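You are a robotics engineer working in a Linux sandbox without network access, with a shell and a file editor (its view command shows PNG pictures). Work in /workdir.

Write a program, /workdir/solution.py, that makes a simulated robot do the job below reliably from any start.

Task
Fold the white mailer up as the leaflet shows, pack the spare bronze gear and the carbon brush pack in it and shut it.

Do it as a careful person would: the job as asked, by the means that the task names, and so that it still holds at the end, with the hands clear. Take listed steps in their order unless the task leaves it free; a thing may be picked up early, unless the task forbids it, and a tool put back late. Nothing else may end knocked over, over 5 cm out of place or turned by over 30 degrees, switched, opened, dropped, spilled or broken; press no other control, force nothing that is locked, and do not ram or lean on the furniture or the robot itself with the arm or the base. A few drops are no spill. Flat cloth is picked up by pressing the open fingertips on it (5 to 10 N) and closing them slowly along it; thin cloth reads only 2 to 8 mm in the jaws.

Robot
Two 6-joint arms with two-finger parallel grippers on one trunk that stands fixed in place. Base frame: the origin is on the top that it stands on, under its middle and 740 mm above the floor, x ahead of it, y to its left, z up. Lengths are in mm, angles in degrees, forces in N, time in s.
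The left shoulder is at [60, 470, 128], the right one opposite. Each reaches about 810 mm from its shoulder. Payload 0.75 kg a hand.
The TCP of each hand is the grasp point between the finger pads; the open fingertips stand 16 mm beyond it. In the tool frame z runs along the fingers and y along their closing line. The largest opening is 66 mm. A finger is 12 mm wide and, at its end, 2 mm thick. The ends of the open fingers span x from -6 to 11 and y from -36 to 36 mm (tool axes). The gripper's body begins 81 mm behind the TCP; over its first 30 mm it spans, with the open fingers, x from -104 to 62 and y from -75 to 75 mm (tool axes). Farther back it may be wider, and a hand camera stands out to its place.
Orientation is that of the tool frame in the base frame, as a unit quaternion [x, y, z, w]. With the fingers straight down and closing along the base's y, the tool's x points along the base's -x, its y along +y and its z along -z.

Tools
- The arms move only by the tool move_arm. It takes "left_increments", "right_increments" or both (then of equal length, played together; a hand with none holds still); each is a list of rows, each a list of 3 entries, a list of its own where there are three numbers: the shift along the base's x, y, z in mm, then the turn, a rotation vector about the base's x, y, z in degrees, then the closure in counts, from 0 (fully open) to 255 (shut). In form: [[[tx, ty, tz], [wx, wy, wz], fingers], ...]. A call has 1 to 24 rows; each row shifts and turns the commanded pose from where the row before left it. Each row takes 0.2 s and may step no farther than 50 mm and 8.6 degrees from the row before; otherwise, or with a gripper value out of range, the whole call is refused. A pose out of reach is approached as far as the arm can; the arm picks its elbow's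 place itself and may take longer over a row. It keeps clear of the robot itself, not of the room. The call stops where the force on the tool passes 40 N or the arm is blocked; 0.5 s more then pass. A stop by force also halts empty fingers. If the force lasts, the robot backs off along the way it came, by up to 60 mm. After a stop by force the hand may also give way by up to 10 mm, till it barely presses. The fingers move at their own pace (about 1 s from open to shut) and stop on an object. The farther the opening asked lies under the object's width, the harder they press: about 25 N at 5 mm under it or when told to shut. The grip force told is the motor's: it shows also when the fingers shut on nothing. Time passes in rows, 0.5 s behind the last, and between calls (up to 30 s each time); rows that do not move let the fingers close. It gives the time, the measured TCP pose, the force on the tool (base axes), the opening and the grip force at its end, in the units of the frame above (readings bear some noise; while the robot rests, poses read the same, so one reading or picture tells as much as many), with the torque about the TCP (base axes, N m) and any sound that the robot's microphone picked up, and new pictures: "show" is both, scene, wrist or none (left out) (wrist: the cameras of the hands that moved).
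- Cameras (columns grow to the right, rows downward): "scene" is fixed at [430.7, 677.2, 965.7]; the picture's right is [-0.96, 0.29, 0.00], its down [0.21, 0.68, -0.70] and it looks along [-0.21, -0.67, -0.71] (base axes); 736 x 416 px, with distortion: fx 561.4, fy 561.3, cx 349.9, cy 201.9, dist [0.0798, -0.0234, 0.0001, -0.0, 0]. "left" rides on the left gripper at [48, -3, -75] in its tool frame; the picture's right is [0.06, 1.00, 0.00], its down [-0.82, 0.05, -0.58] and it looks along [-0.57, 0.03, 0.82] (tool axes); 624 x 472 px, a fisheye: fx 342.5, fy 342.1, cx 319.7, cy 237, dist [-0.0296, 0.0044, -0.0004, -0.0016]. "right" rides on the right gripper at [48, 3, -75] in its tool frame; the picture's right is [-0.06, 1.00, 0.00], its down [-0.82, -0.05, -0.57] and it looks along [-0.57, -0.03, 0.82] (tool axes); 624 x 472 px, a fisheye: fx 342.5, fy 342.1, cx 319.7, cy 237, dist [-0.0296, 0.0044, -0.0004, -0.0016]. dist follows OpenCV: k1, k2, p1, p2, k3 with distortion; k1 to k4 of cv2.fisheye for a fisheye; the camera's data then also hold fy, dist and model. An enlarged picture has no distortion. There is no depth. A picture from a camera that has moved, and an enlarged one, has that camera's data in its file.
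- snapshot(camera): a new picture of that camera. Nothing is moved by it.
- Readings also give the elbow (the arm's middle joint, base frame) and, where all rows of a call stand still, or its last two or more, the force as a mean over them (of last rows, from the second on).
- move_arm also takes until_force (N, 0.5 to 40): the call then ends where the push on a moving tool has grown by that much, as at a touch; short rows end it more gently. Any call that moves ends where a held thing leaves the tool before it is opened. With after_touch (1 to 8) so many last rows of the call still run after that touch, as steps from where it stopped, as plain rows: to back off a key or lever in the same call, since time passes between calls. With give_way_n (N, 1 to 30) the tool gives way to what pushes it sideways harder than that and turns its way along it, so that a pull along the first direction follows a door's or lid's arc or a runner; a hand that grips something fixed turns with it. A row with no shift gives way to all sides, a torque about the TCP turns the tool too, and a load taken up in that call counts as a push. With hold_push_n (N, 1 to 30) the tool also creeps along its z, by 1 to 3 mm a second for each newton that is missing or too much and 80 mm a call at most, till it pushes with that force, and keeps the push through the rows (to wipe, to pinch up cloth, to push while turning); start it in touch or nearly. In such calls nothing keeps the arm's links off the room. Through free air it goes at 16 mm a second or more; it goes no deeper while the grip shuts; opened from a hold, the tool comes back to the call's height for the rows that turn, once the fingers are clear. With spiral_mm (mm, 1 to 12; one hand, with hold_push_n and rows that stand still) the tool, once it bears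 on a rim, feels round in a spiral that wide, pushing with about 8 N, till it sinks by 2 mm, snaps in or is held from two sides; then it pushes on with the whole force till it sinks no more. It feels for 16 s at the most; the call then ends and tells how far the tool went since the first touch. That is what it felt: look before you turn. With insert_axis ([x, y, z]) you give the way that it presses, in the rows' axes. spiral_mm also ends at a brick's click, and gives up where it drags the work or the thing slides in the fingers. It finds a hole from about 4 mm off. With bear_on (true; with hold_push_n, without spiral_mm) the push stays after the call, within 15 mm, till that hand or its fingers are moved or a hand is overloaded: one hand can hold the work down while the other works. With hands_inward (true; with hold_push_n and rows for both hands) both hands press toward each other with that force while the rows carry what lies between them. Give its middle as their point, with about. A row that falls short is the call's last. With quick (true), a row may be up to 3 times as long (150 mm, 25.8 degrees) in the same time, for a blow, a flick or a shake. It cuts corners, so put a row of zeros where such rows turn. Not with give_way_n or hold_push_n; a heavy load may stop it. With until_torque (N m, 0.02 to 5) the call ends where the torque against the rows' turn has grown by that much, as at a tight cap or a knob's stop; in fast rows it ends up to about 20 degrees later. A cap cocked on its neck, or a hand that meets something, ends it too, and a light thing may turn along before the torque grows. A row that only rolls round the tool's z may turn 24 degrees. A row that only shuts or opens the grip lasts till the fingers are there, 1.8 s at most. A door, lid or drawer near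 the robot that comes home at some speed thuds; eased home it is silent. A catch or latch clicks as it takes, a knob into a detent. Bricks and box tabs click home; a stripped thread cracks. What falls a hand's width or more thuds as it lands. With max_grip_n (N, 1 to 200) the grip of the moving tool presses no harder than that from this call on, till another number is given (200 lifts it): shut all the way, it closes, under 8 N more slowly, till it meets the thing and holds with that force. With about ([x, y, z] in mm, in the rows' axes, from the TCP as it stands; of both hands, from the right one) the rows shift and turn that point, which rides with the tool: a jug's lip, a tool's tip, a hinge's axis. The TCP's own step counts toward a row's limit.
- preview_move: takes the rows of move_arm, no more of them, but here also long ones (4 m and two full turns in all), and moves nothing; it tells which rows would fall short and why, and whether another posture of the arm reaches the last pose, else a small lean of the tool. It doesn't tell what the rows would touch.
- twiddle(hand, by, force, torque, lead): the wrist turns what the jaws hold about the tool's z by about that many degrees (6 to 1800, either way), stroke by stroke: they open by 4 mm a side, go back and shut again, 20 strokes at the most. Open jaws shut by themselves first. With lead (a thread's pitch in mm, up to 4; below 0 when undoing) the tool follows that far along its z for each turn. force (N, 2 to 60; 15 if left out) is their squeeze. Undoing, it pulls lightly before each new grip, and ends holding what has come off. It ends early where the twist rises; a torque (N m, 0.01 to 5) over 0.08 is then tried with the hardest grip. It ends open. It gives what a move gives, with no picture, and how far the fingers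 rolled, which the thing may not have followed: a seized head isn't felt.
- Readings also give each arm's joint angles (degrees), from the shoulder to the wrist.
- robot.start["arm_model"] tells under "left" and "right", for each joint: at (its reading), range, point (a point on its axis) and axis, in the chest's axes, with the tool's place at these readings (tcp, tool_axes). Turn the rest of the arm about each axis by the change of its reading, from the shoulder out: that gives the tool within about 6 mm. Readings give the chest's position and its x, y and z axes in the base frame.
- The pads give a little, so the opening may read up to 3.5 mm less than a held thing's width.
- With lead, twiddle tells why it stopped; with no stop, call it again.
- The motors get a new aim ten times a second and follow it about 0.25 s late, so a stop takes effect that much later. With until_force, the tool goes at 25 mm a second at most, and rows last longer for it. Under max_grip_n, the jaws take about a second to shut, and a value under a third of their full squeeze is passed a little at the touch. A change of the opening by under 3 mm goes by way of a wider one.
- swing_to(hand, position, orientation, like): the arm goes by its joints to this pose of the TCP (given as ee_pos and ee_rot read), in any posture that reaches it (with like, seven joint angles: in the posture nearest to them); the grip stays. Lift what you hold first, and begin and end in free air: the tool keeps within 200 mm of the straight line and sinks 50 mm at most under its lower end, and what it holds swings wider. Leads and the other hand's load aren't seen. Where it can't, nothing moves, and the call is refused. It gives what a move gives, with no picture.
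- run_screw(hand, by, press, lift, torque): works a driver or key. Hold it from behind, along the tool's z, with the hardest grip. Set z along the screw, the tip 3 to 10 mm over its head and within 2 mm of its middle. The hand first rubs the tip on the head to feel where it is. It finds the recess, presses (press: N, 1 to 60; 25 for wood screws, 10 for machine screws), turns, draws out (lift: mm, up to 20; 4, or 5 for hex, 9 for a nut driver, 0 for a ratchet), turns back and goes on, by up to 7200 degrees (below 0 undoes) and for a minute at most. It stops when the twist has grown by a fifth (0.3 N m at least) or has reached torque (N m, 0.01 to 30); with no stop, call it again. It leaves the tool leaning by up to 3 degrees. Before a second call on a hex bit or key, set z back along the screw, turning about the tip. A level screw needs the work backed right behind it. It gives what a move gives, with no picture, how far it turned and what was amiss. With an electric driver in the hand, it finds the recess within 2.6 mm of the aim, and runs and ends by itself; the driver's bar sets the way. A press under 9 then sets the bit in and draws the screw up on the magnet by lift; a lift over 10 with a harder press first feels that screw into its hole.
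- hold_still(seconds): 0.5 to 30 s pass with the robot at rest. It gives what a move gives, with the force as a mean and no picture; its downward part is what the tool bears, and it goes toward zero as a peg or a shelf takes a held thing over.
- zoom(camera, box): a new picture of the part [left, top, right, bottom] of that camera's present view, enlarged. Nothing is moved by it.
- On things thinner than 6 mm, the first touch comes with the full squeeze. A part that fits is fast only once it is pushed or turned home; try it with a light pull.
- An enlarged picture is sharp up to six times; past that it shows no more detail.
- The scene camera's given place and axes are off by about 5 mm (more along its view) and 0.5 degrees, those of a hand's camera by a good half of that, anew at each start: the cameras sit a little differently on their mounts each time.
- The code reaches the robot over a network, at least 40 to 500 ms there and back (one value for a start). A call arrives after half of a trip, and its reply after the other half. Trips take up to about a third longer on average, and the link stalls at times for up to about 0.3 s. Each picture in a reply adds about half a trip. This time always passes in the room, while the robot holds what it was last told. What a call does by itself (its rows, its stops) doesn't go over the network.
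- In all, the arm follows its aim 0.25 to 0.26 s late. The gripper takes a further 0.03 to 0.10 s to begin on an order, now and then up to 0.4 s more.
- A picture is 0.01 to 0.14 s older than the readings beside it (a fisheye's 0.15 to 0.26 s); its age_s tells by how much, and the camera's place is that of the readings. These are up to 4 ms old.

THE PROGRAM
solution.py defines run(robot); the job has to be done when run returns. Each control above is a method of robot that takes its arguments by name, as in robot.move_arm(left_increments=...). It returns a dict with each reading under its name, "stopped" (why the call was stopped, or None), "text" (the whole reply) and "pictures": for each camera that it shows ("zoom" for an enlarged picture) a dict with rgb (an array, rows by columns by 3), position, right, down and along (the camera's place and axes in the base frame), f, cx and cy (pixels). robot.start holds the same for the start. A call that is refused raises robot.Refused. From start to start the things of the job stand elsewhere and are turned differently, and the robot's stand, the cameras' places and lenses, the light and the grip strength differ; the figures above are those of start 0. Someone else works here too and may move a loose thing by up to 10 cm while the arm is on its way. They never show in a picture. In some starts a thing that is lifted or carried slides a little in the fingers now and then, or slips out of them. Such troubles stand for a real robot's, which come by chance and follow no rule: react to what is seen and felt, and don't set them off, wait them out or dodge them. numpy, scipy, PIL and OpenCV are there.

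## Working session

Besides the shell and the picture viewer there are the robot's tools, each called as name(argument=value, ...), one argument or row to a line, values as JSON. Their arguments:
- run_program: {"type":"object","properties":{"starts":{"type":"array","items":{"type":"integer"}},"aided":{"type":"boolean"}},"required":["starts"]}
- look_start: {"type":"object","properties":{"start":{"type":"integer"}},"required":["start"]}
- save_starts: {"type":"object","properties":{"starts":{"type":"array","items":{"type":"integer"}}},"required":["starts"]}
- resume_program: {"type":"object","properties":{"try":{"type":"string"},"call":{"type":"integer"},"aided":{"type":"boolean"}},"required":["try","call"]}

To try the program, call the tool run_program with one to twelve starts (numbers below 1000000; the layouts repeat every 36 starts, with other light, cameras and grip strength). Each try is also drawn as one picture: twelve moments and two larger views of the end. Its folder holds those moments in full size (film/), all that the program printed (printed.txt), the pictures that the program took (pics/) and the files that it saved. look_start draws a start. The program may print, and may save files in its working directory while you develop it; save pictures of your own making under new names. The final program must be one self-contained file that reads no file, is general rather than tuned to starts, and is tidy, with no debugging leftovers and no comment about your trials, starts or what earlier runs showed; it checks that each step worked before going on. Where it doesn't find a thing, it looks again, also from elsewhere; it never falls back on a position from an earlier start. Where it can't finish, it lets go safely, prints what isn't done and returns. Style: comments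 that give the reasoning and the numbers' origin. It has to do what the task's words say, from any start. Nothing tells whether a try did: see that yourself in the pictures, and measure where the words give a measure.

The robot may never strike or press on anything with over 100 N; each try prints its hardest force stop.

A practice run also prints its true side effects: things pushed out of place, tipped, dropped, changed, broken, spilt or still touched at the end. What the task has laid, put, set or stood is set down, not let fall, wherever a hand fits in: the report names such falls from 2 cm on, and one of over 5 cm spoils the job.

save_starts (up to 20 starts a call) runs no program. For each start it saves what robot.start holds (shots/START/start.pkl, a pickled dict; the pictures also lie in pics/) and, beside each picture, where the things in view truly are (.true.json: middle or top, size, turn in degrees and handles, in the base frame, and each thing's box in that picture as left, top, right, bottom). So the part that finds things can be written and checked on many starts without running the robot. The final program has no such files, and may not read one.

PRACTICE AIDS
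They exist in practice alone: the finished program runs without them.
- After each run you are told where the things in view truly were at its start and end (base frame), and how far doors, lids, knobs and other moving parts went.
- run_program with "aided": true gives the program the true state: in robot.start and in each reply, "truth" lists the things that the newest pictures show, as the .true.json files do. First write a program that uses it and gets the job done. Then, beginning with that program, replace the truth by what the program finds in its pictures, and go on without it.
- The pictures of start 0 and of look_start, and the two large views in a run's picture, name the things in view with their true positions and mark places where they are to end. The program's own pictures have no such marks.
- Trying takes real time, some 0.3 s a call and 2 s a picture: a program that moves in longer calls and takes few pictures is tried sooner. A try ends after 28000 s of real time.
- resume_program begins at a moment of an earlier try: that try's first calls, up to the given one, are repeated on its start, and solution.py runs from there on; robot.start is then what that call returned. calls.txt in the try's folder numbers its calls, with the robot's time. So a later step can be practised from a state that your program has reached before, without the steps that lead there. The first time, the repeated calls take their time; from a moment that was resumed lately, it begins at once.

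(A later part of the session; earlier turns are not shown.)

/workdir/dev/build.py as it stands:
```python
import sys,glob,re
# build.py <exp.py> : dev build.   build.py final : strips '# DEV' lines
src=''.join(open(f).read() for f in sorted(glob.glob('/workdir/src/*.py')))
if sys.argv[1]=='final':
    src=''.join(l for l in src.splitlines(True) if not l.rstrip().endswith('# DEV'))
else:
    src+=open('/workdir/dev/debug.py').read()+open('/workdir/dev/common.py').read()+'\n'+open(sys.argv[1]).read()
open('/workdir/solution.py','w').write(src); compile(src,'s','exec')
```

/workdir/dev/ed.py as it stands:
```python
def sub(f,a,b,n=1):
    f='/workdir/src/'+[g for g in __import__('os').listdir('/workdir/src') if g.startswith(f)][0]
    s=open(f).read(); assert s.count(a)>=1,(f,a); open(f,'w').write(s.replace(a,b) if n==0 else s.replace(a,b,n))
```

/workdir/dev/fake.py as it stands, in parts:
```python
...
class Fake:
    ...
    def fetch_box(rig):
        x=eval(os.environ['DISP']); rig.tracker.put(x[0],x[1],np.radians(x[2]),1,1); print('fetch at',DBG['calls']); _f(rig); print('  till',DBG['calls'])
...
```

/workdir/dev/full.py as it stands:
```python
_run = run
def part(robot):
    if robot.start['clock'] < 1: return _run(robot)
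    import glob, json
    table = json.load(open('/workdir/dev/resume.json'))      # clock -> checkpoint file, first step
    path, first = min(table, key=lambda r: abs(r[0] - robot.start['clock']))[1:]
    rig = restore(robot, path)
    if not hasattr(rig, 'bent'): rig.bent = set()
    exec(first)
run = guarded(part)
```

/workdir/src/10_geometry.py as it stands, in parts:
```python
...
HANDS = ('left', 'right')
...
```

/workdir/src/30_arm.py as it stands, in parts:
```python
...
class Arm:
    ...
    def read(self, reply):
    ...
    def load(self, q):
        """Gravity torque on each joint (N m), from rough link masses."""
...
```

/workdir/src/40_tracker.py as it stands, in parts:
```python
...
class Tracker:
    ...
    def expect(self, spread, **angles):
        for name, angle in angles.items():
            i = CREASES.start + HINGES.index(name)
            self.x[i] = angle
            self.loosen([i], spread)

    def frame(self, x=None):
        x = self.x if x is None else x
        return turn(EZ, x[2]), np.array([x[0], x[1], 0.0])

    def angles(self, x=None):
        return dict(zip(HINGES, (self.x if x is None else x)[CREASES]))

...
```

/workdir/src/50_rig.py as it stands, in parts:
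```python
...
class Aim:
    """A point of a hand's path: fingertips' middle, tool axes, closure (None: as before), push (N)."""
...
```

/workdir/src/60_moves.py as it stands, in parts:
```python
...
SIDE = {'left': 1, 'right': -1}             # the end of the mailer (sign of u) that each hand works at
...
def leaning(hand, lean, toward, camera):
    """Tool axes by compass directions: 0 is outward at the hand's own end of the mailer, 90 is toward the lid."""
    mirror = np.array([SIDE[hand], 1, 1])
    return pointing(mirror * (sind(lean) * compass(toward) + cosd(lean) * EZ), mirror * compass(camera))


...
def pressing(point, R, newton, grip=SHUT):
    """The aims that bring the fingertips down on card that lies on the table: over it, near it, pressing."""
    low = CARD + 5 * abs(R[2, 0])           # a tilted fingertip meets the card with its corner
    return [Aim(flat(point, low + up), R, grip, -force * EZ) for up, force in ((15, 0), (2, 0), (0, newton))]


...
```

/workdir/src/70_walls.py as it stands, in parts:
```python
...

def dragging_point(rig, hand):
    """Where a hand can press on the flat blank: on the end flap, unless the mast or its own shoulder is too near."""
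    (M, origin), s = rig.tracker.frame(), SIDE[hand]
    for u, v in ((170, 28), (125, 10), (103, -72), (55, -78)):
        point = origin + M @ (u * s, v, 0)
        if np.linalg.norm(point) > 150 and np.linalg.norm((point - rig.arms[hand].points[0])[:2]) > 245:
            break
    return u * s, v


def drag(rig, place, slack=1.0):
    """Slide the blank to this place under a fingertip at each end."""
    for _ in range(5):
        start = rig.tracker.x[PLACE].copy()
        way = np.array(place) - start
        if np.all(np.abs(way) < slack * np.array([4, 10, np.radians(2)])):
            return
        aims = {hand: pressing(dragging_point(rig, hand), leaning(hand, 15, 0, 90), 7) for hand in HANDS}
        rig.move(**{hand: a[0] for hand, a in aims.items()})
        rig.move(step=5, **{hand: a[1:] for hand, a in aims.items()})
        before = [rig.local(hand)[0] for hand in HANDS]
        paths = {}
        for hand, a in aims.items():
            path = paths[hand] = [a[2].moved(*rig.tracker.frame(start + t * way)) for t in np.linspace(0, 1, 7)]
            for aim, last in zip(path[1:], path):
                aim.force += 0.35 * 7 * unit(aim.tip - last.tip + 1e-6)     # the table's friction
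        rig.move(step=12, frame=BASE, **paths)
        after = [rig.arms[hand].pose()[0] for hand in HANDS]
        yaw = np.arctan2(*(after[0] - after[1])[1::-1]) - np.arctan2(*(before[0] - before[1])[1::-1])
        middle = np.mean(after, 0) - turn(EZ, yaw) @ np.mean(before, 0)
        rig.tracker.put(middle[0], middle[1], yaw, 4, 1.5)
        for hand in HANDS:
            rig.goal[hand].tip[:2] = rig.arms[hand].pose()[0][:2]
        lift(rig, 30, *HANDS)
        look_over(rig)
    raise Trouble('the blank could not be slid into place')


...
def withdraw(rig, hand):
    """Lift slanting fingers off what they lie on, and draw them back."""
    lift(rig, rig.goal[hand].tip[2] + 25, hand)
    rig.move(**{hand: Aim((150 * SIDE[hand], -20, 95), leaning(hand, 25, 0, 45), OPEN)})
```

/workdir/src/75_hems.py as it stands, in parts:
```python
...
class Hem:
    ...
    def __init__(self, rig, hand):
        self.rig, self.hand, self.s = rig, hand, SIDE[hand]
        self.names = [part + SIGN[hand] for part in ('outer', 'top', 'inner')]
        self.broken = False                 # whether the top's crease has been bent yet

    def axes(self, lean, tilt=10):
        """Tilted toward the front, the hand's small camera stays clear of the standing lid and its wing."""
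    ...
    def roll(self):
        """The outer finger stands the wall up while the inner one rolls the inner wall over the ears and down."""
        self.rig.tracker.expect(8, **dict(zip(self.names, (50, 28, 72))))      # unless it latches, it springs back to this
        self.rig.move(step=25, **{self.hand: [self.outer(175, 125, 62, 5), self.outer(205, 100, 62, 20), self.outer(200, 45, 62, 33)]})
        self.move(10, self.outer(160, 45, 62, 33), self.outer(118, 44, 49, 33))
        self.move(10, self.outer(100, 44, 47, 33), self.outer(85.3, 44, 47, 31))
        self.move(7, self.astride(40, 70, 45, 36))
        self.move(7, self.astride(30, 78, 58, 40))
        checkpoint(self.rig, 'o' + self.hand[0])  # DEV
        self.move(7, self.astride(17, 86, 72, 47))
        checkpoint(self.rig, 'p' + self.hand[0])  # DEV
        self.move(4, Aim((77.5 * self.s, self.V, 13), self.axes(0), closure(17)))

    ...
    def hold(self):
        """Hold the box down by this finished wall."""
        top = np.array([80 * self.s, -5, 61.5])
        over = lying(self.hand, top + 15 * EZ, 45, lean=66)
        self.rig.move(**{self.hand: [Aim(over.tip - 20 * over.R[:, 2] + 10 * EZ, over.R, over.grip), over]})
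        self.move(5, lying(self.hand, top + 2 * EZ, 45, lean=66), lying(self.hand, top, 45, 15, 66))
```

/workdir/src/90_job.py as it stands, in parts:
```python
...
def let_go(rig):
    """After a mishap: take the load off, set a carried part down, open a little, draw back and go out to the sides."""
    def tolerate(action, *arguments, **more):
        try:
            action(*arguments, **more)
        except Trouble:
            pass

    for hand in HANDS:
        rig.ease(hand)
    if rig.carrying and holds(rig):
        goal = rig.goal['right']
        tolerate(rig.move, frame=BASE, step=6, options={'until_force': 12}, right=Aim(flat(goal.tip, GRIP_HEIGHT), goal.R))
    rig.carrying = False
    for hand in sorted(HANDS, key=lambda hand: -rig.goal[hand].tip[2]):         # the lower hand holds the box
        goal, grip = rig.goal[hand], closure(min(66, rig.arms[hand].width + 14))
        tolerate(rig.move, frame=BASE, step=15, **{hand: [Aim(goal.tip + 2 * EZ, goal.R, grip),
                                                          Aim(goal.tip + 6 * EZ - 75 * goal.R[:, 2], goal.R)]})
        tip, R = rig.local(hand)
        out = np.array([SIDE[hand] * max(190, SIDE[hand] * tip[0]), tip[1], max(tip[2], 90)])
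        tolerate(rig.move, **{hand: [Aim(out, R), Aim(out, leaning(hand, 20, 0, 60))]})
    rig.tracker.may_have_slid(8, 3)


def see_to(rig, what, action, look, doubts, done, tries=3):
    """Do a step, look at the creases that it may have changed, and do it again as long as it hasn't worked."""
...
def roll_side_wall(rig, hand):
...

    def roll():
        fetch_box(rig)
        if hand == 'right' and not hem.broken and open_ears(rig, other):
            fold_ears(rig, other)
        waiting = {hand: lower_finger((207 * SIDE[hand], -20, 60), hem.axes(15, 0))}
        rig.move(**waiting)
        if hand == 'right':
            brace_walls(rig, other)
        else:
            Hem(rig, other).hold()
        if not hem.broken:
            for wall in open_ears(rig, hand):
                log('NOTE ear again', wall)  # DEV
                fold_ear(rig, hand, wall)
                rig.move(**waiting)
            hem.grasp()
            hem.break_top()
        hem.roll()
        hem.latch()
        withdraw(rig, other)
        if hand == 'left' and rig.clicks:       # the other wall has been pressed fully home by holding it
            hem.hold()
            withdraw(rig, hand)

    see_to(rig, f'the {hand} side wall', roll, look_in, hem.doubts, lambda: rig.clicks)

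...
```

```bash
cd /workdir; cat > /tmp/e.py <<'EOF'
exec(open('/workdir/dev/ed.py').read())
sub('90', """        tolerate(rig.move, **{hand: [Aim(out, R), Aim(out, leaning(hand, 20, 0, 60))]})
""", """        R, level = leaning(hand, 20, 0, 60), R
        tolerate(rig.move, **{hand: [Aim(out, level), Aim(out, R)]})
        tolerate(rig.move, **{hand: Aim((out[0], -20, out[2]), R)})             # from behind the lid, any way in would hit it
""")
sub('90', """        R, level = leaning(hand, 20, 0, 60), R
        tolerate(rig.move, **{hand: [Aim(out, level), Aim(out, R)]})
        tolerate(rig.move, **{hand: Aim((out[0], -20, out[2]), R)}) """, """        upright = leaning(hand, 20, 0, 60)
        tolerate(rig.move, **{hand: [Aim(out, R), Aim(out, upright)]})
        tolerate(rig.move, **{hand: Aim((out[0], -20, out[2]), upright)})""")
sub('90', """    def roll():
        fetch_box(rig)
""", """    def roll():
        fetch_box(rig)
        if hem.hooked():
            hem.press_home()
            return
""")
sub('90', """            hem.hold()
            withdraw(rig, hand)

    see_to(rig, f'the {hand} side wall', roll, look_in, hem.doubts, lambda: rig.clicks)""",
"""            hem.press_home()

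    see_to(rig, f'the {hand} side wall', roll, look_in, hem.doubts, lambda: rig.clicks, tries=5)""")
sub('75', """        self.broken = False                 # whether the top's crease has been bent yet
""", """        self.broken = False                 # whether the top's crease has been bent yet
        self.pressed = False                # whether it has been pressed from above since it was last rolled
""")
sub('75', """        self.rig.tracker.expect(8, **dict(zip(self.names, (50, 28, 72))))      # unless it latches, it springs back to this
""", """        self.pressed = False
        self.rig.tracker.expect(8, **dict(zip(self.names, (50, 28, 72))))      # unless it latches, it springs back to this
""")
s=open('/workdir/src/75_hems.py').read().rstrip('\n')
s+='''

    def hooked(self):
        """A wall that stands by itself without a click has its tab in the slot's mouth, and only wants a push."""
        return self.broken and not self.pressed and self.rig.tracker.angles()[self.names[0]] > 78

    def press_home(self):
        self.pressed = True
        self.hold()
        withdraw(self.rig, self.hand)
'''
open('/workdir/src/75_hems.py','w').write(s)
EOF
python3 /tmp/e.py; ls shots | tr '\n' ' '; cat shots/28/pics/*scene.true.json | python3 -c "
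import json,sys
for t in json.load(sys.stdin)['things']: print(t['name'],t.get('centre'),t.get('yaw'))" | head -30; cat src/20_mailer.py src/45_finding.py
```

```text
0 1 10 11 12 13 14 15 16 17 18 19 2 20 21 22 23 24 25 26 27 28 29 3 30 31 32 33 34 35 4 5 6 7 8 9 white mailer [-4.0, -154.0, 2.0] -99.0
spare bronze gear [55.0, 216.0, 8.0] -100.0
white mailer inside None -99.0
carbon brush pack [235.0, 170.0, 9.0] 131.0
leaflet [392.0, -110.0, 133.0] -91.0
white mailer left lid wing [163.0, -88.0, 2.0] None
white mailer tuck flap [220.0, -191.0, 2.0] None
white mailer lid [148.0, -180.0, 2.0] None
white mailer right lid wing [133.0, -271.0, 2.0] None
white mailer left back ear [88.0, -67.0, 2.0] None
white mailer back wall [73.0, -167.0, 2.0] None
white mailer right back ear [55.0, -267.0, 2.0] None
white mailer left inner wall [24.0, 20.0, 2.0] None
white mailer left wall top [19.0, -11.0, 2.0] None
white mailer left outer wall [14.0, -43.0, 2.0] None
white mailer right outer wall [-23.0, -265.0, 2.0] None


# ---------------------------------------------------------------- the mailer
# Mailer frame: origin under the floor's middle, u along the long side, v toward the lid, z up.
# The outline was measured on rectified pictures of the flat blank (mm).
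CARD = 3.0


def make_panels():
    """name -> (parent, point on the crease, crease axis, outline, indices of the outline's sides that are no cut)."""
    def flip(points, su, sv=1):
        return [(su * u, sv * v) for u, v in points]

    notch = [(10.6, -106.2), (9, -100.7), (4.5, -96.5)]
    corner = [(66.8, 200.7), (66.8, 230.5), (65.2, 238), (60.6, 244.8), (53.5, 249.4), (46, 251)]
    ear = [(80, 52), (120.3, 52), (124.3, 56), (124.3, 88), (99.6, 102.8), (80, 104)]
    wing = [(72, 109), (80, 110), (88, 113.5), (95, 118), (103.8, 126.3), (112, 136.5), (120, 149), (120, 176),
            (72, 193.6)]
    panels = {
        'floor': (None, (0, 0), (1, 0), [(83.3, 49), (-83.3, 49), (-83.3, -49), (83.3, -49)], (0, 1, 2, 3)),
        'front': ('floor', (0, -49), (-1, 0), [(80, -49), (-80, -49), (-80, -106.2)] + flip(notch, -1)
                  + [(0, -95.5)] + notch[::-1] + [(80, -106.2)], (0, 1, 10)),
        'back': ('floor', (0, 49), (1, 0), [(79.7, 49), (79.7, 107), (-79.7, 107), (-79.7, 49)], (0, 1, 2, 3)),
        'lid': ('back', (0, 107), (1, 0), [(72, 107), (72, 200.7), (-72, 200.7), (-72, 107)], (0, 1, 2, 3)),
        'flap': ('lid', (0, 200.7), (1, 0), corner + flip(corner, -1)[::-1], (11,)),
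    }
    for s, k in ((1, '+'), (-1, '-')):
        axis = (0, -s)
        panels.update({
            'front ear' + k: ('front', (80 * s, 0), axis, flip(ear, s, -1), (5,)),
            'back ear' + k: ('back', (80 * s, 0), axis, flip(ear, s), (5,)),
            'outer' + k: ('floor', (83.3 * s, 0), axis,
                          flip([(83.3, 50), (83.3, -50), (141.3, -50), (141.3, 50)], s), (0, 2)),
            'top' + k: ('outer' + k, (141.3 * s, 0), axis,
                        flip([(141.3, 45.7), (141.3, -45.7), (148.1, -45.4), (148.1, 45.4)], s), (0, 2)),
            'inner' + k: ('top' + k, (148.1 * s, 0), axis,
                          flip([(148.1, 45.4), (148.1, -45.4), (202.7, -42.7), (202.7, -11), (202.7, 11),
                                (202.7, 42.7)], s), (0, 3)),
            'wing' + k: ('lid', (71.6 * s, 0), axis, flip(wing, s), (8,)),
        })
    return {name: (parent, np.array([*at, CARD / 2]), np.array([*axis, 0.0]), np.array(outline, float), joined)
            for name, (parent, at, axis, outline, joined) in panels.items()}


PANELS = make_panels()
HINGES = list(PANELS)[1:]
SLOTS = [np.array([(73.9 * s, 10.9), (78.4 * s, 10.9), (78.4 * s, -10.9), (73.9 * s, -10.9)]) for s in (1, -1)]


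def panel_poses(angles):
    """name -> (R, t) that carries a point of the flat blank to its place at these crease angles (degrees)."""
    poses = {'floor': (np.eye(3), np.zeros(3))}
    for name in HINGES:
        parent, at, axis = PANELS[name][:3]
        Rp, tp = poses[parent]
        R = spin(axis, angles.get(name, 0.0))
        poses[name] = (Rp @ R, Rp @ (at - R @ at) + tp)
    return poses


def outline_samples(outline, skip=(), hole=False, gap=4.0):
    """Rows (u, v, outward normal) every few mm along an outline."""
    after = np.roll(outline, -1, 0)
    sense = np.sign(np.sum(outline[:, 0] * after[:, 1] - outline[:, 1] * after[:, 0])) * (-1 if hole else 1)
    rows = []
    for i, (a, b) in enumerate(zip(outline, after)):
        length = np.linalg.norm(b - a)
        if i not in skip and length >= gap:
            n = int(length / gap)
            rows += [[*(a + (b - a) * (k + .5) / n), sense * (b - a)[1] / length, -sense * (b - a)[0] / length]
                     for k in range(n)]
    return np.array(rows).reshape(-1, 4)


CUT_EDGES = {name: outline_samples(panel[3], panel[4]) for name, panel in PANELS.items()}
CUT_EDGES['floor'] = np.vstack([outline_samples(slot, hole=True) for slot in SLOTS])


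def crease_samples(name):
    """Points along a panel's own crease, and the way from there into the panel."""
    _, at, axis, outline, _ = PANELS[name]
    into = np.cross(EZ, axis)
    near = np.abs((outline - at[:2]) @ into[:2]) < 1
    along = (outline[near] - at[:2]) @ axis[:2]
    return at + np.arange(along.min() + 4, along.max() - 3, 4)[:, None] * axis, into


CREASE_LINES = {name: crease_samples(name) for name in HINGES}


# ---------------------------------------------------------------- finding things anywhere on the table
GRID = 4.0
TABLE = np.stack(np.meshgrid(np.arange(-280, 600, GRID), np.arange(-560, 560, GRID), 0, indexing='ij'), -1)[:, :, 0]


def project(points, cam, pose):
    """Pixel places; what lies behind the camera goes outside the picture."""
    return np.where(((points - pose[0]) @ pose[1][:, 2] > 20)[..., None], cam.project(points, pose), -1e3)


def search_mailer(tracker, cam, source, yaws, within=1e3):
    """How well the mailer's outline, as it is folded now, fits a picture's edges at best, and where (x, y, yaw)."""
    pose = tracker.camera_pose(cam, source)
    px = project(TABLE + CARD * EZ, cam, pose)
    light, clear = (sample(image, px) for image in edge_images(cam.rgb))
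    slopes = (np.gradient(light, axis=0) + 1j * np.gradient(light, axis=1)) * (cv2.erode(clear, np.ones((3, 3))) > .99)[..., None]
    slopes /= np.maximum(np.abs(slopes), .1)
    # Squared, a slope is the same whichever side of the edge is the brighter.
    signed, unsigned = slopes[..., 0], (slopes ** 2).mean(-1)
    maps = [cv2.GaussianBlur(image, (0, 0), 1) for image in (signed.real, signed.imag, unsigned.real, unsigned.imag)]

    def shadow(points):                     # where the line of sight through them meets the table, as x + iy
        return (pose[0] + (points - pose[0]) * (pose[0][2] - CARD) / (pose[0][2] - points[:, 2:]))[:, :2] @ [1, 1j]

    best, x, half = (-1, None), tracker.x.copy(), 80
    for x[2] in yaws:
        points, tangents, normals, _, kinds = tracker.edges(x, pose[0])
        at, along = (shadow(points) - x[:2] @ [1, 1j]) / GRID, shadow(points + tangents) - shadow(points)
        cell = np.rint(np.c_[at.real, at.imag]).astype(int) + half
        used = (np.abs(cell - half) <= half).all(1)
        inward, across = -normals[:, :2] * (kinds == BRIGHT)[:, None], -np.exp(2j * np.angle(along)) * (kinds == PLAIN)
        kernel = np.zeros((4, 2 * half + 1, 2 * half + 1), np.float32)
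        kernel[:, cell[used, 0], cell[used, 1]] = np.c_[inward, across.real, across.imag][used].T
        score = sum(cv2.filter2D(image, -1, k, borderType=cv2.BORDER_CONSTANT) for image, k in zip(maps, kernel) if k.any())
        score *= np.linalg.norm(TABLE[..., :2] - x[:2], axis=-1) < within
        cell = np.unravel_index(score.argmax(), score.shape)
        if score[cell] > best[0]:
            best = score[cell], (*TABLE[cell][:2], x[2])
    log('   search', source, np.round(best[0]), np.array(best[1]) * [1, 1, 57.3])  # DEV
    return best


def table_edge(tracker, cams):
    """The x at which the top ends: the first line across it where the wood's colour drops in some channel."""
    xs, steps, card = np.arange(270, 480, 2.0), [], mailer_points(tracker)
    for hand, cam in cams.items():
        points = np.stack(np.meshgrid(xs, np.arange(-150, 151, 5.0) + cam.p[1], 0), -1)[:, :, 0]
        px = project(points, cam, tracker.camera_pose(cam, hand))
        light = sample(np.log(cam.rgb.astype(np.float32) + 20), px)
        bare = (sample(edge_images(cam.rgb)[1], px) > .9) & (np.linalg.norm(points[:, :, None] - card, axis=-1).min(-1) > 15)
        steps.append(np.ma.array((light[:, :-4] - light[:, 4:]).max(-1), mask=~(bare[:, :-4] & bare[:, 4:])))
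    step = np.ma.median(np.ma.vstack(steps), 0).filled(0)
    first = np.argmax(step > .2)
    log('   edge', xs[2:-2][first], step[first - 3:first + 7] * 10)  # DEV
    return np.average(xs[2:-2][first:first + 5], weights=np.maximum(step[first:first + 5], 0)) if step.max() > .2 else None


def yellowness(rgb):
    """1 where a picture is clearly yellower than the wooden top, or glares as bronze does; 0 on the top itself."""
    red, green, blue = np.moveaxis(np.log(cv2.GaussianBlur(rgb.astype(np.float32), (0, 0), .7) + 10), -1, 0)
    yellow = (red + green) / 2 - blue
    wood = (yellow > .15) & (yellow < .8) & (red > green) & (red > np.log(90))
    if wood.mean() < .02:
        return np.zeros_like(red)
    top = np.median(yellow[wood])
    glare = np.clip(green - np.percentile(green[wood], 90) - .08, 0, 1) * (yellow > .6 * top)
    return np.clip((yellow - top - .1) / .25 + glare / .15, 0, 1)


class Part:
    """A thing to be packed: its outline from above, its height, the width it is gripped by, its place in the box."""

    def __init__(self, name, outline, height, width, yaws, berth):
        self.name, self.outline = name, outline_samples(np.array(outline, float), gap=3)
        self.height, self.width, self.yaws, self.berth = height, width, np.radians(yaws), berth

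    def fit(self, cam, pose, like, place):
        """The place (x, y, yaw) near this one where the silhouette stands out most, and by how much (0 to 1)."""
        place, yaws = np.array([place[0], place[1], 0.0]), self.yaws
        for count, mm, off in ((4, 3.0, 5), (3, 1.0, 2.5)):
            shifts = mm * np.arange(-count, count + 1)
            tries = place + np.stack(np.meshgrid(shifts, shifts, yaws), -1).reshape(-1, 3)
            turns = np.exp(1j * tries[:, 2:])
            at = tries[:, :1] + 1j * tries[:, 1:2] + turns * (self.outline[:, :2] @ [1, 1j])
            out = turns * (self.outline[:, 2:] @ [1, 1j])
            z = self.height * (((pose[0][:2] @ [1, 1j] - at) / out).real < 0)     # the near side shows its foot
            inner, outer = (sample(like, project(np.stack([p.real, p.imag, z], -1), cam, pose))
                            for p in (at - off * out, at + off * out))
            score = (inner - outer).mean(1)
            place, yaws = tries[score.argmax()], (yaws - yaws.mean()) / 12
        return place, score.max()


# Sizes were measured on rectified pictures (mm).
GEAR = Part('gear', [23 * np.array([cosd(a), sind(a)]) for a in range(0, 360, 15)], 16, 46, [0], 27)
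PACK = Part('brush pack', [(26, 18), (-26, 18), (-26, -18), (26, -18)], 17, 35, range(0, 180, 10), -27)
PARTS = (GEAR, PACK)


def spot_parts(tracker, cam, source):
    """name -> (place, score) of the parts that a picture shows. A blob is the part whose shape fits it better."""
    pose, like = tracker.camera_pose(cam, source), yellowness(cam.rgb)
    px = project(TABLE + 10 * EZ, cam, pose)
    radius = GRID * np.hypot(*np.indices((25, 25)) - 12)
    core, ring = radius < 19, (radius > 39) & (radius < 48)
    blobs = cv2.filter2D(sample(like, px), -1, core / core.sum() - 2.5 * ring / ring.sum()) * (TABLE[..., 0] < 440)
    found = {}
    for _ in range(6):
        cell = np.unravel_index(blobs.argmax(), blobs.shape)
        if blobs[cell] < .4:
            break
        blobs[np.linalg.norm(TABLE - TABLE[cell], axis=-1) < 40] = 0
        place, score, name = max((part.fit(cam, pose, like, TABLE[cell]) + (part.name,) for part in PARTS), key=lambda f: f[1])
        if score > found.get(name, (None, .47))[1]:         # a yellow stripe on the floor scores about 0.4
            found[name] = place, score
    log('   spot', source, *[f'{n} {p[0] * [1, 1, 57.3]} {p[1]:.2f}' for n, p in found.items()])  # DEV
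    return found
```

View /workdir/shots/28/pics/000_scene.png

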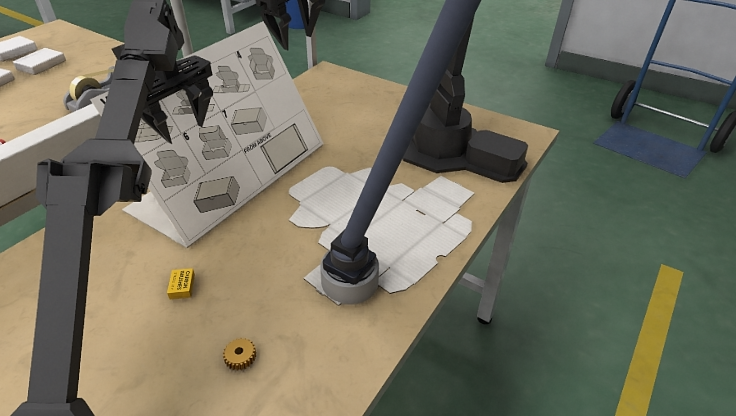

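```bash
cd /workdir; cat > /tmp/e.py <<'EOF'
exec(open('/workdir/dev/ed.py').read())
sub('70', '''def dragging_point(rig, hand):
    """Where a hand can press on the flat blank: on the end flap, unless the mast or its own shoulder is too near."""
    (M, origin), s = rig.tracker.frame(), SIDE[hand]
    for u, v in ((170, 28), (125, 10), (103, -72), (55, -78)):
        point = origin + M @ (u * s, v, 0)
        if np.linalg.norm(point) > 150 and np.linalg.norm((point - rig.arms[hand].points[0])[:2]) > 245:
            break
    return u * s, v
''', '''def dragging(rig, hand):
    """The aims that press on the flat blank: on the end flap, unless the mast or the hand's own shoulder is too near."""
    (M, origin), s = rig.tracker.frame(), SIDE[hand]
    for u, v in ((170, 28), (125, 10), (103, -72), (55, -78)):
        point = origin + M @ (u * s, v, 0)
        reach = np.linalg.norm((point - rig.arms[hand].points[0])[:2])
        if np.linalg.norm(point) > 150 and reach > 245:
            break
    newton = np.interp(reach, (245, 320), (3, 7))           # folded up, the arm is stiff, and its friction adds more
    return pressing((u * s, v), leaning(hand, 15, 0, 90), newton)
''')
sub('70', "aims = {hand: pressing(dragging_point(rig, hand), leaning(hand, 15, 0, 90), 7) for hand in HANDS}", "aims = {hand: dragging(rig, hand) for hand in HANDS}")
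EOF
python3 /tmp/e.py; python3 dev/build.py dev/full.py; Q=1 python3 dev/fake.py 13 2>&1 | tail -4 | cut -c1-170
```

```text
#300  l jointstep -23
The mailer is folded, packed and shut.
time 615
NOTE done
```

run_program(
  starts=[274,287,290,292,293,295,297,298,300,301,303,305],
  aided=true,
)

```text
start 274: the program ran to its end; ended at 763 s after 407 calls; force stops 0; side effects: none; picture: runs/086_start274/film.png
truly, at the start (base frame, mm): white mailer middle [184.0, 50.0, 2.0], turned 76.0 degrees; spare bronze gear middle [62.0, -134.0, 8.0], turned 116.0 degrees; white mailer inside top [180.0, 51.0, 3.0], turned 76.0 degrees; carbon brush pack middle [197.0, -210.0, 9.0], turned 5.0 degrees; white mailer front wall middle [260.0, 31.0, 2.0], turned to 0.0 degrees (shut 90.0, open 0.0); white mailer right front ear middle [283.0, 130.0, 2.0], turned to -0.0 degrees (shut 90.0, open 0.0); white mailer left front ear middle [234.0, -67.0, 2.0], turned to -0.0 degrees (shut 90.0, open 0.0); white mailer right outer wall middle [211.0, 159.0, 2.0], turned to -0.0 degrees (shut 90.0, open 0.0); white mailer right wall top middle [219.0, 191.0, 2.0], turned to -0.0 degrees (shut 90.0, open 0.0); white mailer right inner wall middle [226.0, 221.0, 2.0], turned to -0.0 degrees (shut 90.0, open 0.0); white mailer left outer wall middle [157.0, -59.0, 2.0], turned to -0.0 degrees (shut 90.0, open 0.0); white mailer back wall middle [108.0, 69.0, 2.0], turned to -0.0 degrees (shut 90.0, open 0.0); white mailer right back ear middle [134.0, 166.0, 2.0], turned to 0.0 degrees (shut 90.0, open 0.0); white mailer left wall top middle [150.0, -91.0, 2.0], turned to -0.0 degrees (shut 90.0, open 0.0); white mailer left inner wall middle [142.0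, -121.0, 2.0], turned to -0.0 degrees (shut 90.0, open 0.0); white mailer left back ear middle [86.0, -30.0, 2.0], turned to 0.0 degrees (shut 90.0, open 0.0)
truly, at the end (base frame, mm): white mailer middle [229.0, 5.0, 2.0], turned 87.0 degrees; white mailer right wall top middle [233.0, 85.0, 59.0], turned to 95.2 degrees (shut 90.0, open 0.0); white mailer left wall top middle [226.0, -76.0, 59.0], turned to 94.9 degrees (shut 90.0, open 0.0); white mailer right outer wall middle [233.0, 88.0, 31.0], turned to 89.5 degrees (shut 90.0, open 0.0); white mailer right inner wall middle [232.0, 81.0, 31.0], turned to 84.0 degrees (shut 90.0, open 0.0); white mailer left outer wall middle [225.0, -79.0, 31.0], turned to 89.5 degrees (shut 90.0, open 0.0); white mailer right front ear middle [263.0, 83.0, 31.0], turned to 89.4 degrees (shut 90.0, open 0.0); white mailer right lid wing middle [231.0, 73.0, 37.0], turned to 101.2 degrees (shut 90.0, open 0.0); white mailer left front ear middle [256.0, -77.0, 31.0], turned to 89.4 degrees (shut 90.0, open 0.0); white mailer left inner wall middle [226.0, -72.0, 31.0], turned to 84.3 degrees (shut 90.0, open 0.0); white mailer left lid wing middle [225.0, -63.0, 37.0], turned to 103.1 degrees (shut 90.0, open 0.0); white mailer lid middle [229.0, 5.0, 57.0], turned to 91.4 degrees (shut 90.0, open 0.0); white mailer back wall middle [181.0, 7.0, 31.0], turned to 91.3 degrees (shut 90.0, open 0.0); white mailer tuck flap middle [276.0, 3.0, 29.0], turned to 88.1 degrees (shut 90.0, open 0.0); white mailer front wall middle [280.0, 2.0, 30.0], turned to 85.3 degrees (shut 90.0, open 0.0)
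truly, parts that move: white mailer front wall turns from 90 (shut) to 0 (open) degrees: 0 at the start, 0 to 145 on the way, 85.3 at the end; white mailer right front ear turns from 90 (shut) to 0 (open) degrees: -0 at the start, -20.8 to 172 on the way, 89.4 at the end; white mailer left front ear turns from 90 (shut) to 0 (open) degrees: -0 at the start, -20.8 to 171.8 on the way, 89.4 at the end; white mailer right outer wall turns from 90 (shut) to 0 (open) degrees: -0 at the start, -0.7 to 90.3 on the way, 89.5 at the end; white mailer right wall top turns from 90 (shut) to 0 (open) degrees: -0 at the start, -0.6 to 117 on the way, 95.2 at the end; white mailer right inner wall turns from 90 (shut) to 0 (open) degrees: -0 at the start, -38.1 to 109.8 on the way, 84 at the end; white mailer left outer wall turns from 90 (shut) to 0 (open) degrees: -0 at the start, -0.1 to 90.4 on the way, 89.5 at the end; white mailer back wall turns from 90 (shut) to 0 (open) degrees: -0 at the start, -0 to 145.9 on the way, 91.3 at the end
The mailer is folded, packed and shut.

start 287: the program ran to its end; ended at 618 s after 310 calls; force stops 0; side effects: none; picture: runs/086_start287/film.png
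truly, at the start (base frame, mm): white mailer middle [144.0, 60.0, 2.0], turned 122.0 degrees; spare bronze gear middle [57.0, -269.0, 8.0], turned -99.0 degrees; white mailer inside top [141.0, 58.0, 3.0], turned 122.0 degrees; carbon brush pack middle [139.0, -362.0, 9.0], turned -165.0 degrees; white mailer right front ear middle [156.0, 186.0, 2.0], turned to -0.0 degrees (shut 90.0, open 0.0)
truly, at the end (base frame, mm): white mailer middle [229.0, 8.0, 2.0], turned 92.0 degrees; spare bronze gear middle [57.0, -269.0, 8.0], turned -99.0 degrees; white mailer inside top [225.0, 8.0, 3.0], turned 92.0 degrees; carbon brush pack middle [139.0, -362.0, 9.0], turned -165.0 degrees; white mailer right lid wing middle [179.0, 99.0, 107.0], turned to -0.2 degrees (shut 90.0, open 0.0); white mailer left lid wing middle [183.0, -87.0, 107.0], turned to -6.5 degrees (shut 90.0, open 0.0); white mailer left wall top middle [232.0, -73.0, 61.0], turned to 70.1 degrees (shut 90.0, open 0.0); white mailer right inner wall middle [223.0, 184.0, 3.0], turned to 0.1 degrees (shut 90.0, open 0.0); white mailer right wall top middle [224.0, 152.0, 3.0], turned to 0.7 degrees (shut 90.0, open 0.0); white mailer right front ear middle [259.0, 89.0, 32.0], turned to 88.2 degrees (shut 90.0, open 0.0); white mailer left outer wall middle [232.0, -76.0, 31.0], turned to 89.6 degrees (shut 90.0, open 0.0); white mailer left front ear middle [265.0, -71.0, 32.0], turned to 89.4 degrees (shut 90.0, open 0.0); white mailer left inner wall middle [232.0, -67.0, 34.0], turned to 105.5 degrees (shut 90.0, open 0.0); white mailer right back ear middle [199.0, 91.0, 29.0], turned to 78.3 degrees (shut 90.0, open 0.0); white mailer right outer wall middle [225.0, 120.0, 2.0], turned to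 0.9 degrees (shut 90.0, open 0.0); white mailer left back ear middle [205.0, -73.0, 29.0], turned to 89.4 degrees (shut 90.0, open 0.0)
truly, parts that move: white mailer right front ear turns from 90 (shut) to 0 (open) degrees: -0 at the start, -22.1 to 172 on the way, 88.2 at the end; white mailer front wall turns from 90 (shut) to 0 (open) degrees: 0 at the start, 0 to 145.6 on the way, 80 at the end; white mailer right outer wall turns from 90 (shut) to 0 (open) degrees: -0 at the start, -1 to 4.9 on the way, 0.9 at the end; white mailer left inner wall turns from 90 (shut) to 0 (open) degrees: -0 at the start, -35.4 to 110.7 on the way, 105.5 at the end; white mailer left wall top turns from 90 (shut) to 0 (open) degrees: -0 at the start, -0.2 to 119.5 on the way, 70.1 at the end; white mailer left back ear turns from 90 (shut) to 0 (open) degrees: 0 at the start, -13.8 to 168.7 on the way, 89.4 at the end; white mailer left outer wall turns from 90 (shut) to 0 (open) degrees: -0 at the start, -0.3 to 90 on the way, 89.6 at the end; white mailer left lid wing turns from 90 (shut) to 0 (open) degrees: 0 at the start, -41.8 to 58.5 on the way, -6.5 at the end
Stopped: the right side wall has not worked. Not done: roll the side walls over; pack the gear and the brush pack; shut the lid

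start 290: the program ran to its end; ended at 726 s after 400 calls; force stops 0; side effects: none; picture: runs/086_start290/film.png
truly, at the start (base frame, mm): white mailer middle [201.0, 163.0, 2.0], turned 60.0 degrees; spare bronze gear middle [39.0, -128.0, 8.0], turned 49.0 degrees; white mailer inside top [197.0, 165.0, 3.0], turned 60.0 degrees; carbon brush pack middle [169.0, -112.0, 9.0], turned 91.0 degrees; white mailer left front ear middle [217.0, 37.0, 2.0], turned to -0.0 degrees (shut 90.0, open 0.0); white mailer front wall middle [268.0, 124.0, 2.0], turned to 0.0 degrees (shut 90.0, open 0.0); white mailer left outer wall middle [145.0, 65.0, 2.0], turned to -0.0 degrees (shut 90.0, open 0.0); white mailer left wall top middle [129.0, 37.0, 2.0], turned to -0.0 degrees (shut 90.0, open 0.0); white mailer left inner wall middle [113.0, 10.0, 2.0], turned to -0.0 degrees (shut 90.0, open 0.0); white mailer right front ear middle [318.0, 212.0, 2.0], turned to -0.0 degrees (shut 90.0, open 0.0); white mailer right wall top middle [273.0, 288.0, 2.0], turned to -0.0 degrees (shut 90.0, open 0.0); white mailer right inner wall middle [289.0, 315.0, 2.0], turned to -0.0 degrees (shut 90.0, open 0.0); white mailer right outer wall middle [257.0, 260.0, 2.0], turned to -0.0 degrees (shut 90.0, open 0.0); white mailer left back ear middle [84.0, 113.0, 2.0], turned to 0.0 degrees (shut 90.0, open 0.0); white mailer right back ear middle [185.0, 288.0, 2.0], turned to 0.0 degrees (shut 90.0, open 0.0); white mailer back wall middle [133.0, 202.0, 2.0], turned to -0.0 degrees (shut 90.0, open 0.0)
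truly, at the end (base frame, mm): white mailer middle [233.0, 6.0, 2.0], turned 88.0 degrees; white mailer right wall top middle [235.0, 87.0, 59.0], turned to 95.2 degrees (shut 90.0, open 0.0); white mailer left wall top middle [230.0, -74.0, 59.0], turned to 95.0 degrees (shut 90.0, open 0.0); white mailer right outer wall middle [236.0, 90.0, 31.0], turned to 89.5 degrees (shut 90.0, open 0.0); white mailer left outer wall middle [230.0, -77.0, 31.0], turned to 89.5 degrees (shut 90.0, open 0.0); white mailer right lid wing middle [234.0, 77.0, 36.0], turned to 95.2 degrees (shut 90.0, open 0.0); white mailer right inner wall middle [235.0, 83.0, 31.0], turned to 84.1 degrees (shut 90.0, open 0.0); white mailer right front ear middle [266.0, 86.0, 31.0], turned to 89.4 degrees (shut 90.0, open 0.0); white mailer left front ear middle [261.0, -75.0, 31.0], turned to 89.4 degrees (shut 90.0, open 0.0); white mailer left inner wall middle [231.0, -70.0, 31.0], turned to 84.2 degrees (shut 90.0, open 0.0); white mailer left lid wing middle [230.0, -61.0, 37.0], turned to 102.9 degrees (shut 90.0, open 0.0); white mailer lid middle [233.0, 6.0, 57.0], turned to 91.4 degrees (shut 90.0, open 0.0); white mailer back wall middle [185.0, 8.0, 31.0], turned to 91.3 degrees (shut 90.0, open 0.0); white mailer tuck flap middle [279.0, 5.0, 30.0], turned to 88.0 degrees (shut 90.0, open 0.0); white mailer front wall middle [284.0, 5.0, 30.0], turned to 85.1 degrees (shut 90.0, open 0.0)
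truly, parts that move: white mailer left front ear turns from 90 (shut) to 0 (open) degrees: -0 at the start, -22.5 to 172 on the way, 89.4 at the end; white mailer front wall turns from 90 (shut) to 0 (open) degrees: 0 at the start, 0 to 145.8 on the way, 85.1 at the end; white mailer left outer wall turns from 90 (shut) to 0 (open) degrees: -0 at the start, -0.1 to 90.4 on the way, 89.5 at the end; white mailer left wall top turns from 90 (shut) to 0 (open) degrees: -0 at the start, -0.2 to 123.5 on the way, 95 at the end; white mailer left inner wall turns from 90 (shut) to 0 (open) degrees: -0 at the start, -38.6 to 108.6 on the way, 84.2 at the end; white mailer right front ear turns from 90 (shut) to 0 (open) degrees: -0 at the start, -22.5 to 172 on the way, 89.4 at the end; white mailer right wall top turns from 90 (shut) to 0 (open) degrees: -0 at the start, -0.5 to 115.2 on the way, 95.2 at the end; white mailer right inner wall turns from 90 (shut) to 0 (open) degrees: -0 at the start, -31.4 to 112.2 on the way, 84.1 at the end
The mailer is folded, packed and shut.

start 292: the program ran to its end; ended at 723 s after 375 calls; force stops 0; side effects: none; picture: runs/086_start292/film.png
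truly, at the start (base frame, mm): white mailer middle [271.0, 137.0, 2.0], turned 95.0 degrees; spare bronze gear middle [151.0, -163.0, 8.0], turned -1.0 degrees; white mailer inside top [267.0, 137.0, 3.0], turned 95.0 degrees; carbon brush pack middle [109.0, -278.0, 9.0], turned -34.0 degrees; white mailer left inner wall middle [285.0, -38.0, 2.0], turned to -0.0 degrees (shut 90.0, open 0.0); white mailer front wall middle [348.0, 143.0, 2.0], turned to 0.0 degrees (shut 90.0, open 0.0); white mailer left wall top middle [282.0, -7.0, 2.0], turned to -0.0 degrees (shut 90.0, open 0.0); white mailer right front ear middle [339.0, 244.0, 2.0], turned to -0.0 degrees (shut 90.0, open 0.0); white mailer left front ear middle [355.0, 42.0, 2.0], turned to -0.0 degrees (shut 90.0, open 0.0); white mailer right outer wall middle [262.0, 249.0, 2.0], turned to -0.0 degrees (shut 90.0, open 0.0); white mailer left outer wall middle [280.0, 25.0, 2.0], turned to -0.0 degrees (shut 90.0, open 0.0); white mailer back wall middle [193.0, 131.0, 2.0], turned to -0.0 degrees (shut 90.0, open 0.0); white mailer right wall top middle [260.0, 282.0, 2.0], turned to -0.0 degrees (shut 90.0, open 0.0); white mailer right back ear middle [187.0, 232.0, 2.0], turned to 0.0 degrees (shut 90.0, open 0.0); white mailer left back ear middle [203.0, 30.0, 2.0], turned to 0.0 degrees (shut 90.0, open 0.0); white mailer right inner wall middle [257.0, 313.0, 2.0], turned to -0.0 degrees (shut 90.0, open 0.0)
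truly, at the end (base frame, mm): white mailer middle [236.0, 4.0, 1.0], turned 87.0 degrees; white mailer right wall top middle [241.0, 84.0, 59.0], turned to 94.9 degrees (shut 90.0, open 0.0); white mailer left wall top middle [232.0, -76.0, 59.0], turned to 94.8 degrees (shut 90.0, open 0.0); white mailer right outer wall middle [241.0, 87.0, 31.0], turned to 89.5 degrees (shut 90.0, open 0.0); white mailer right lid wing middle [239.0, 74.0, 36.0], turned to 94.4 degrees (shut 90.0, open 0.0); white mailer left outer wall middle [232.0, -80.0, 31.0], turned to 89.5 degrees (shut 90.0, open 0.0); white mailer right inner wall middle [241.0, 80.0, 31.0], turned to 84.4 degrees (shut 90.0, open 0.0); white mailer right front ear middle [271.0, 82.0, 31.0], turned to 89.4 degrees (shut 90.0, open 0.0); white mailer left inner wall middle [232.0, -72.0, 31.0], turned to 84.5 degrees (shut 90.0, open 0.0); white mailer left lid wing middle [231.0, -63.0, 37.0], turned to 103.0 degrees (shut 90.0, open 0.0); white mailer lid middle [236.0, 4.0, 57.0], turned to 91.4 degrees (shut 90.0, open 0.0); white mailer back wall middle [188.0, 7.0, 31.0], turned to 91.3 degrees (shut 90.0, open 0.0); white mailer tuck flap middle [283.0, 1.0, 30.0], turned to 88.1 degrees (shut 90.0, open 0.0); white mailer front wall middle [288.0, 1.0, 30.0], turned to 85.0 degrees (shut 90.0, open 0.0)
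truly, parts that move: white mailer left inner wall turns from 90 (shut) to 0 (open) degrees: -0 at the start, -24.6 to 100.6 on the way, 84.5 at the end; white mailer front wall turns from 90 (shut) to 0 (open) degrees: 0 at the start, 0 to 146.2 on the way, 85 at the end; white mailer left wall top turns from 90 (shut) to 0 (open) degrees: -0 at the start, -0.1 to 108.1 on the way, 94.8 at the end; white mailer right front ear turns from 90 (shut) to 0 (open) degrees: -0 at the start, -22.9 to 172 on the way, 89.4 at the end; white mailer left front ear turns from 90 (shut) to 0 (open) degrees: -0 at the start, -22.9 to 172 on the way, 89.4 at the end; white mailer right outer wall turns from 90 (shut) to 0 (open) degrees: -0 at the start, -0.4 to 90.3 on the way, 89.5 at the end; white mailer left outer wall turns from 90 (shut) to 0 (open) degrees: -0 at the start, -0.1 to 90.5 on the way, 89.5 at the end; white mailer back wall turns from 90 (shut) to 0 (open) degrees: -0 at the start, -0 to 144.4 on the way, 91.3 at the end
The mailer is folded, packed and shut.

start 293: the program ran to its end; ended at 853 s after 406 calls; force stops 0; side effects: none; picture: runs/086_start293/film.png
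truly, at the start (base frame, mm): white mailer middle [221.0, 126.0, 2.0], turned 103.0 degrees; spare bronze gear middle [156.0, -218.0, 8.0], turned -158.0 degrees; white mailer inside top [217.0, 125.0, 3.0], turned 103.0 degrees; carbon brush pack middle [37.0, -128.0, 9.0], turned -50.0 degrees; white mailer front wall middle [296.0, 144.0, 2.0], turned to 0.0 degrees (shut 90.0, open 0.0); white mailer left inner wall middle [261.0, -45.0, 2.0], turned to -0.0 degrees (shut 90.0, open 0.0); white mailer right front ear middle [272.0, 242.0, 2.0], turned to -0.0 degrees (shut 90.0, open 0.0); white mailer left wall top middle [254.0, -15.0, 2.0], turned to -0.0 degrees (shut 90.0, open 0.0); white mailer left front ear middle [318.0, 45.0, 2.0], turned to -0.0 degrees (shut 90.0, open 0.0); white mailer right outer wall middle [195.0, 236.0, 2.0], turned to -0.0 degrees (shut 90.0, open 0.0); white mailer left outer wall middle [246.0, 17.0, 2.0], turned to -0.0 degrees (shut 90.0, open 0.0); white mailer right wall top middle [187.0, 267.0, 2.0], turned to -0.0 degrees (shut 90.0, open 0.0); white mailer back wall middle [145.0, 108.0, 2.0], turned to -0.0 degrees (shut 90.0, open 0.0); white mailer right inner wall middle [180.0, 298.0, 2.0], turned to -0.0 degrees (shut 90.0, open 0.0); white mailer right back ear middle [123.0, 207.0, 2.0], turned to 0.0 degrees (shut 90.0, open 0.0); white mailer left back ear middle [169.0, 10.0, 2.0], turned to 0.0 degrees (shut 90.0, open 0.0)
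truly, at the end (base frame, mm): white mailer middle [223.0, 3.0, 2.0], turned 91.0 degrees; carbon brush pack middle [228.0, -27.0, 11.0], turned 2.0 degrees; white mailer right wall top middle [222.0, 83.0, 59.0], turned to 95.7 degrees (shut 90.0, open 0.0); white mailer left wall top middle [225.0, -77.0, 59.0], turned to 95.1 degrees (shut 90.0, open 0.0); white mailer right outer wall middle [222.0, 86.0, 31.0], turned to 89.5 degrees (shut 90.0, open 0.0); white mailer left outer wall middle [225.0, -81.0, 31.0], turned to 89.5 degrees (shut 90.0, open 0.0); white mailer right front ear middle [252.0, 83.0, 31.0], turned to 89.4 degrees (shut 90.0, open 0.0); white mailer left front ear middle [255.0, -77.0, 31.0], turned to 89.4 degrees (shut 90.0, open 0.0); white mailer right inner wall middle [222.0, 79.0, 31.0], turned to 83.6 degrees (shut 90.0, open 0.0); white mailer right lid wing middle [221.0, 73.0, 36.0], turned to 95.6 degrees (shut 90.0, open 0.0); white mailer left inner wall middle [225.0, -74.0, 31.0], turned to 84.2 degrees (shut 90.0, open 0.0); white mailer left lid wing middle [223.0, -65.0, 37.0], turned to 103.0 degrees (shut 90.0, open 0.0); white mailer lid middle [223.0, 3.0, 57.0], turned to 91.4 degrees (shut 90.0, open 0.0); white mailer tuck flap middle [270.0, 4.0, 30.0], turned to 88.0 degrees (shut 90.0, open 0.0); white mailer front wall middle [274.0, 4.0, 30.0], turned to 85.8 degrees (shut 90.0, open 0.0); white mailer back wall middle [175.0, 2.0, 31.0], turned to 91.3 degrees (shut 90.0, open 0.0)
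truly, parts that move: white mailer front wall turns from 90 (shut) to 0 (open) degrees: 0 at the start, 0 to 145.5 on the way, 85.8 at the end; white mailer left inner wall turns from 90 (shut) to 0 (open) degrees: -0 at the start, -37.8 to 109.2 on the way, 84.2 at the end; white mailer right front ear turns from 90 (shut) to 0 (open) degrees: -0 at the start, -21.8 to 172 on the way, 89.4 at the end; white mailer left wall top turns from 90 (shut) to 0 (open) degrees: -0 at the start, -0.2 to 118.6 on the way, 95.1 at the end; white mailer left front ear turns from 90 (shut) to 0 (open) degrees: -0 at the start, -21.8 to 172 on the way, 89.4 at the end; white mailer right outer wall turns from 90 (shut) to 0 (open) degrees: -0 at the start, -0.7 to 90.4 on the way, 89.5 at the end; white mailer left outer wall turns from 90 (shut) to 0 (open) degrees: -0 at the start, -0.1 to 90.4 on the way, 89.5 at the end; white mailer right wall top turns from 90 (shut) to 0 (open) degrees: -0 at the start, -0.4 to 119.7 on the way, 95.7 at the end
The mailer is folded, packed and shut.

start 295: the program ran to its end; ended at 733 s after 397 calls; force stops 0; side effects: none; picture: runs/086_start295/film.png
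truly, at the start (base frame, mm): white mailer middle [178.0, 26.0, 2.0], turned 103.0 degrees; spare bronze gear middle [100.0, -226.0, 8.0], turned 54.0 degrees; white mailer inside top [174.0, 25.0, 3.0], turned 103.0 degrees; carbon brush pack middle [-4.0, -201.0, 9.0], turned -104.0 degrees; white mailer right front ear middle [230.0, 142.0, 2.0], turned to -0.0 degrees (shut 90.0, open 0.0); white mailer right inner wall middle [138.0, 198.0, 2.0], turned to -0.0 degrees (shut 90.0, open 0.0); white mailer right wall top middle [145.0, 167.0, 2.0], turned to -0.0 degrees (shut 90.0, open 0.0)
truly, at the end (base frame, mm): white mailer middle [234.0, 7.0, 2.0], turned 94.0 degrees; white mailer right wall top middle [229.0, 87.0, 59.0], turned to 95.7 degrees (shut 90.0, open 0.0); white mailer left wall top middle [239.0, -73.0, 59.0], turned to 94.8 degrees (shut 90.0, open 0.0); white mailer right outer wall middle [228.0, 91.0, 31.0], turned to 89.5 degrees (shut 90.0, open 0.0); white mailer right front ear middle [259.0, 89.0, 31.0], turned to 89.4 degrees (shut 90.0, open 0.0); white mailer left outer wall middle [239.0, -76.0, 31.0], turned to 89.5 degrees (shut 90.0, open 0.0); white mailer right lid wing middle [228.0, 78.0, 36.0], turned to 93.6 degrees (shut 90.0, open 0.0); white mailer right inner wall middle [229.0, 84.0, 31.0], turned to 83.6 degrees (shut 90.0, open 0.0); white mailer left inner wall middle [239.0, -69.0, 31.0], turned to 84.5 degrees (shut 90.0, open 0.0); white mailer left front ear middle [269.0, -71.0, 31.0], turned to 89.4 degrees (shut 90.0, open 0.0); white mailer left lid wing middle [237.0, -60.0, 37.0], turned to 102.9 degrees (shut 90.0, open 0.0); white mailer lid middle [233.0, 7.0, 57.0], turned to 91.4 degrees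 (shut 90.0, open 0.0); white mailer tuck flap middle [280.0, 10.0, 29.0], turned to 88.0 degrees (shut 90.0, open 0.0); white mailer front wall middle [285.0, 11.0, 30.0], turned to 85.4 degrees (shut 90.0, open 0.0); white mailer back wall middle [185.0, 4.0, 31.0], turned to 91.3 degrees (shut 90.0, open 0.0)
truly, parts that move: white mailer right front ear turns from 90 (shut) to 0 (open) degrees: -0 at the start, -26.1 to 172 on the way, 89.4 at the end; white mailer right inner wall turns from 90 (shut) to 0 (open) degrees: -0 at the start, -27.7 to 99.2 on the way, 83.6 at the end; white mailer right wall top turns from 90 (shut) to 0 (open) degrees: -0 at the start, -0.3 to 103.8 on the way, 95.7 at the end; white mailer left inner wall turns from 90 (shut) to 0 (open) degrees: -0 at the start, -43.5 to 108.7 on the way, 84.5 at the end; white mailer left wall top turns from 90 (shut) to 0 (open) degrees: -0 at the start, -0.1 to 117.6 on the way, 94.8 at the end; white mailer right outer wall turns from 90 (shut) to 0 (open) degrees: -0 at the start, -1.1 to 90.4 on the way, 89.5 at the end; white mailer left outer wall turns from 90 (shut) to 0 (open) degrees: -0 at the start, -0.3 to 90.5 on the way, 89.5 at the end; white mailer left back ear turns from 90 (shut) to 0 (open) degrees: 0 at the start, -14.4 to 168.1 on the way, 89.4 at the end
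The mailer is folded, packed and shut.

start 297: the program ran to its end; ended at 721 s after 401 calls; force stops 0; side effects: none; picture: runs/086_start297/film.png
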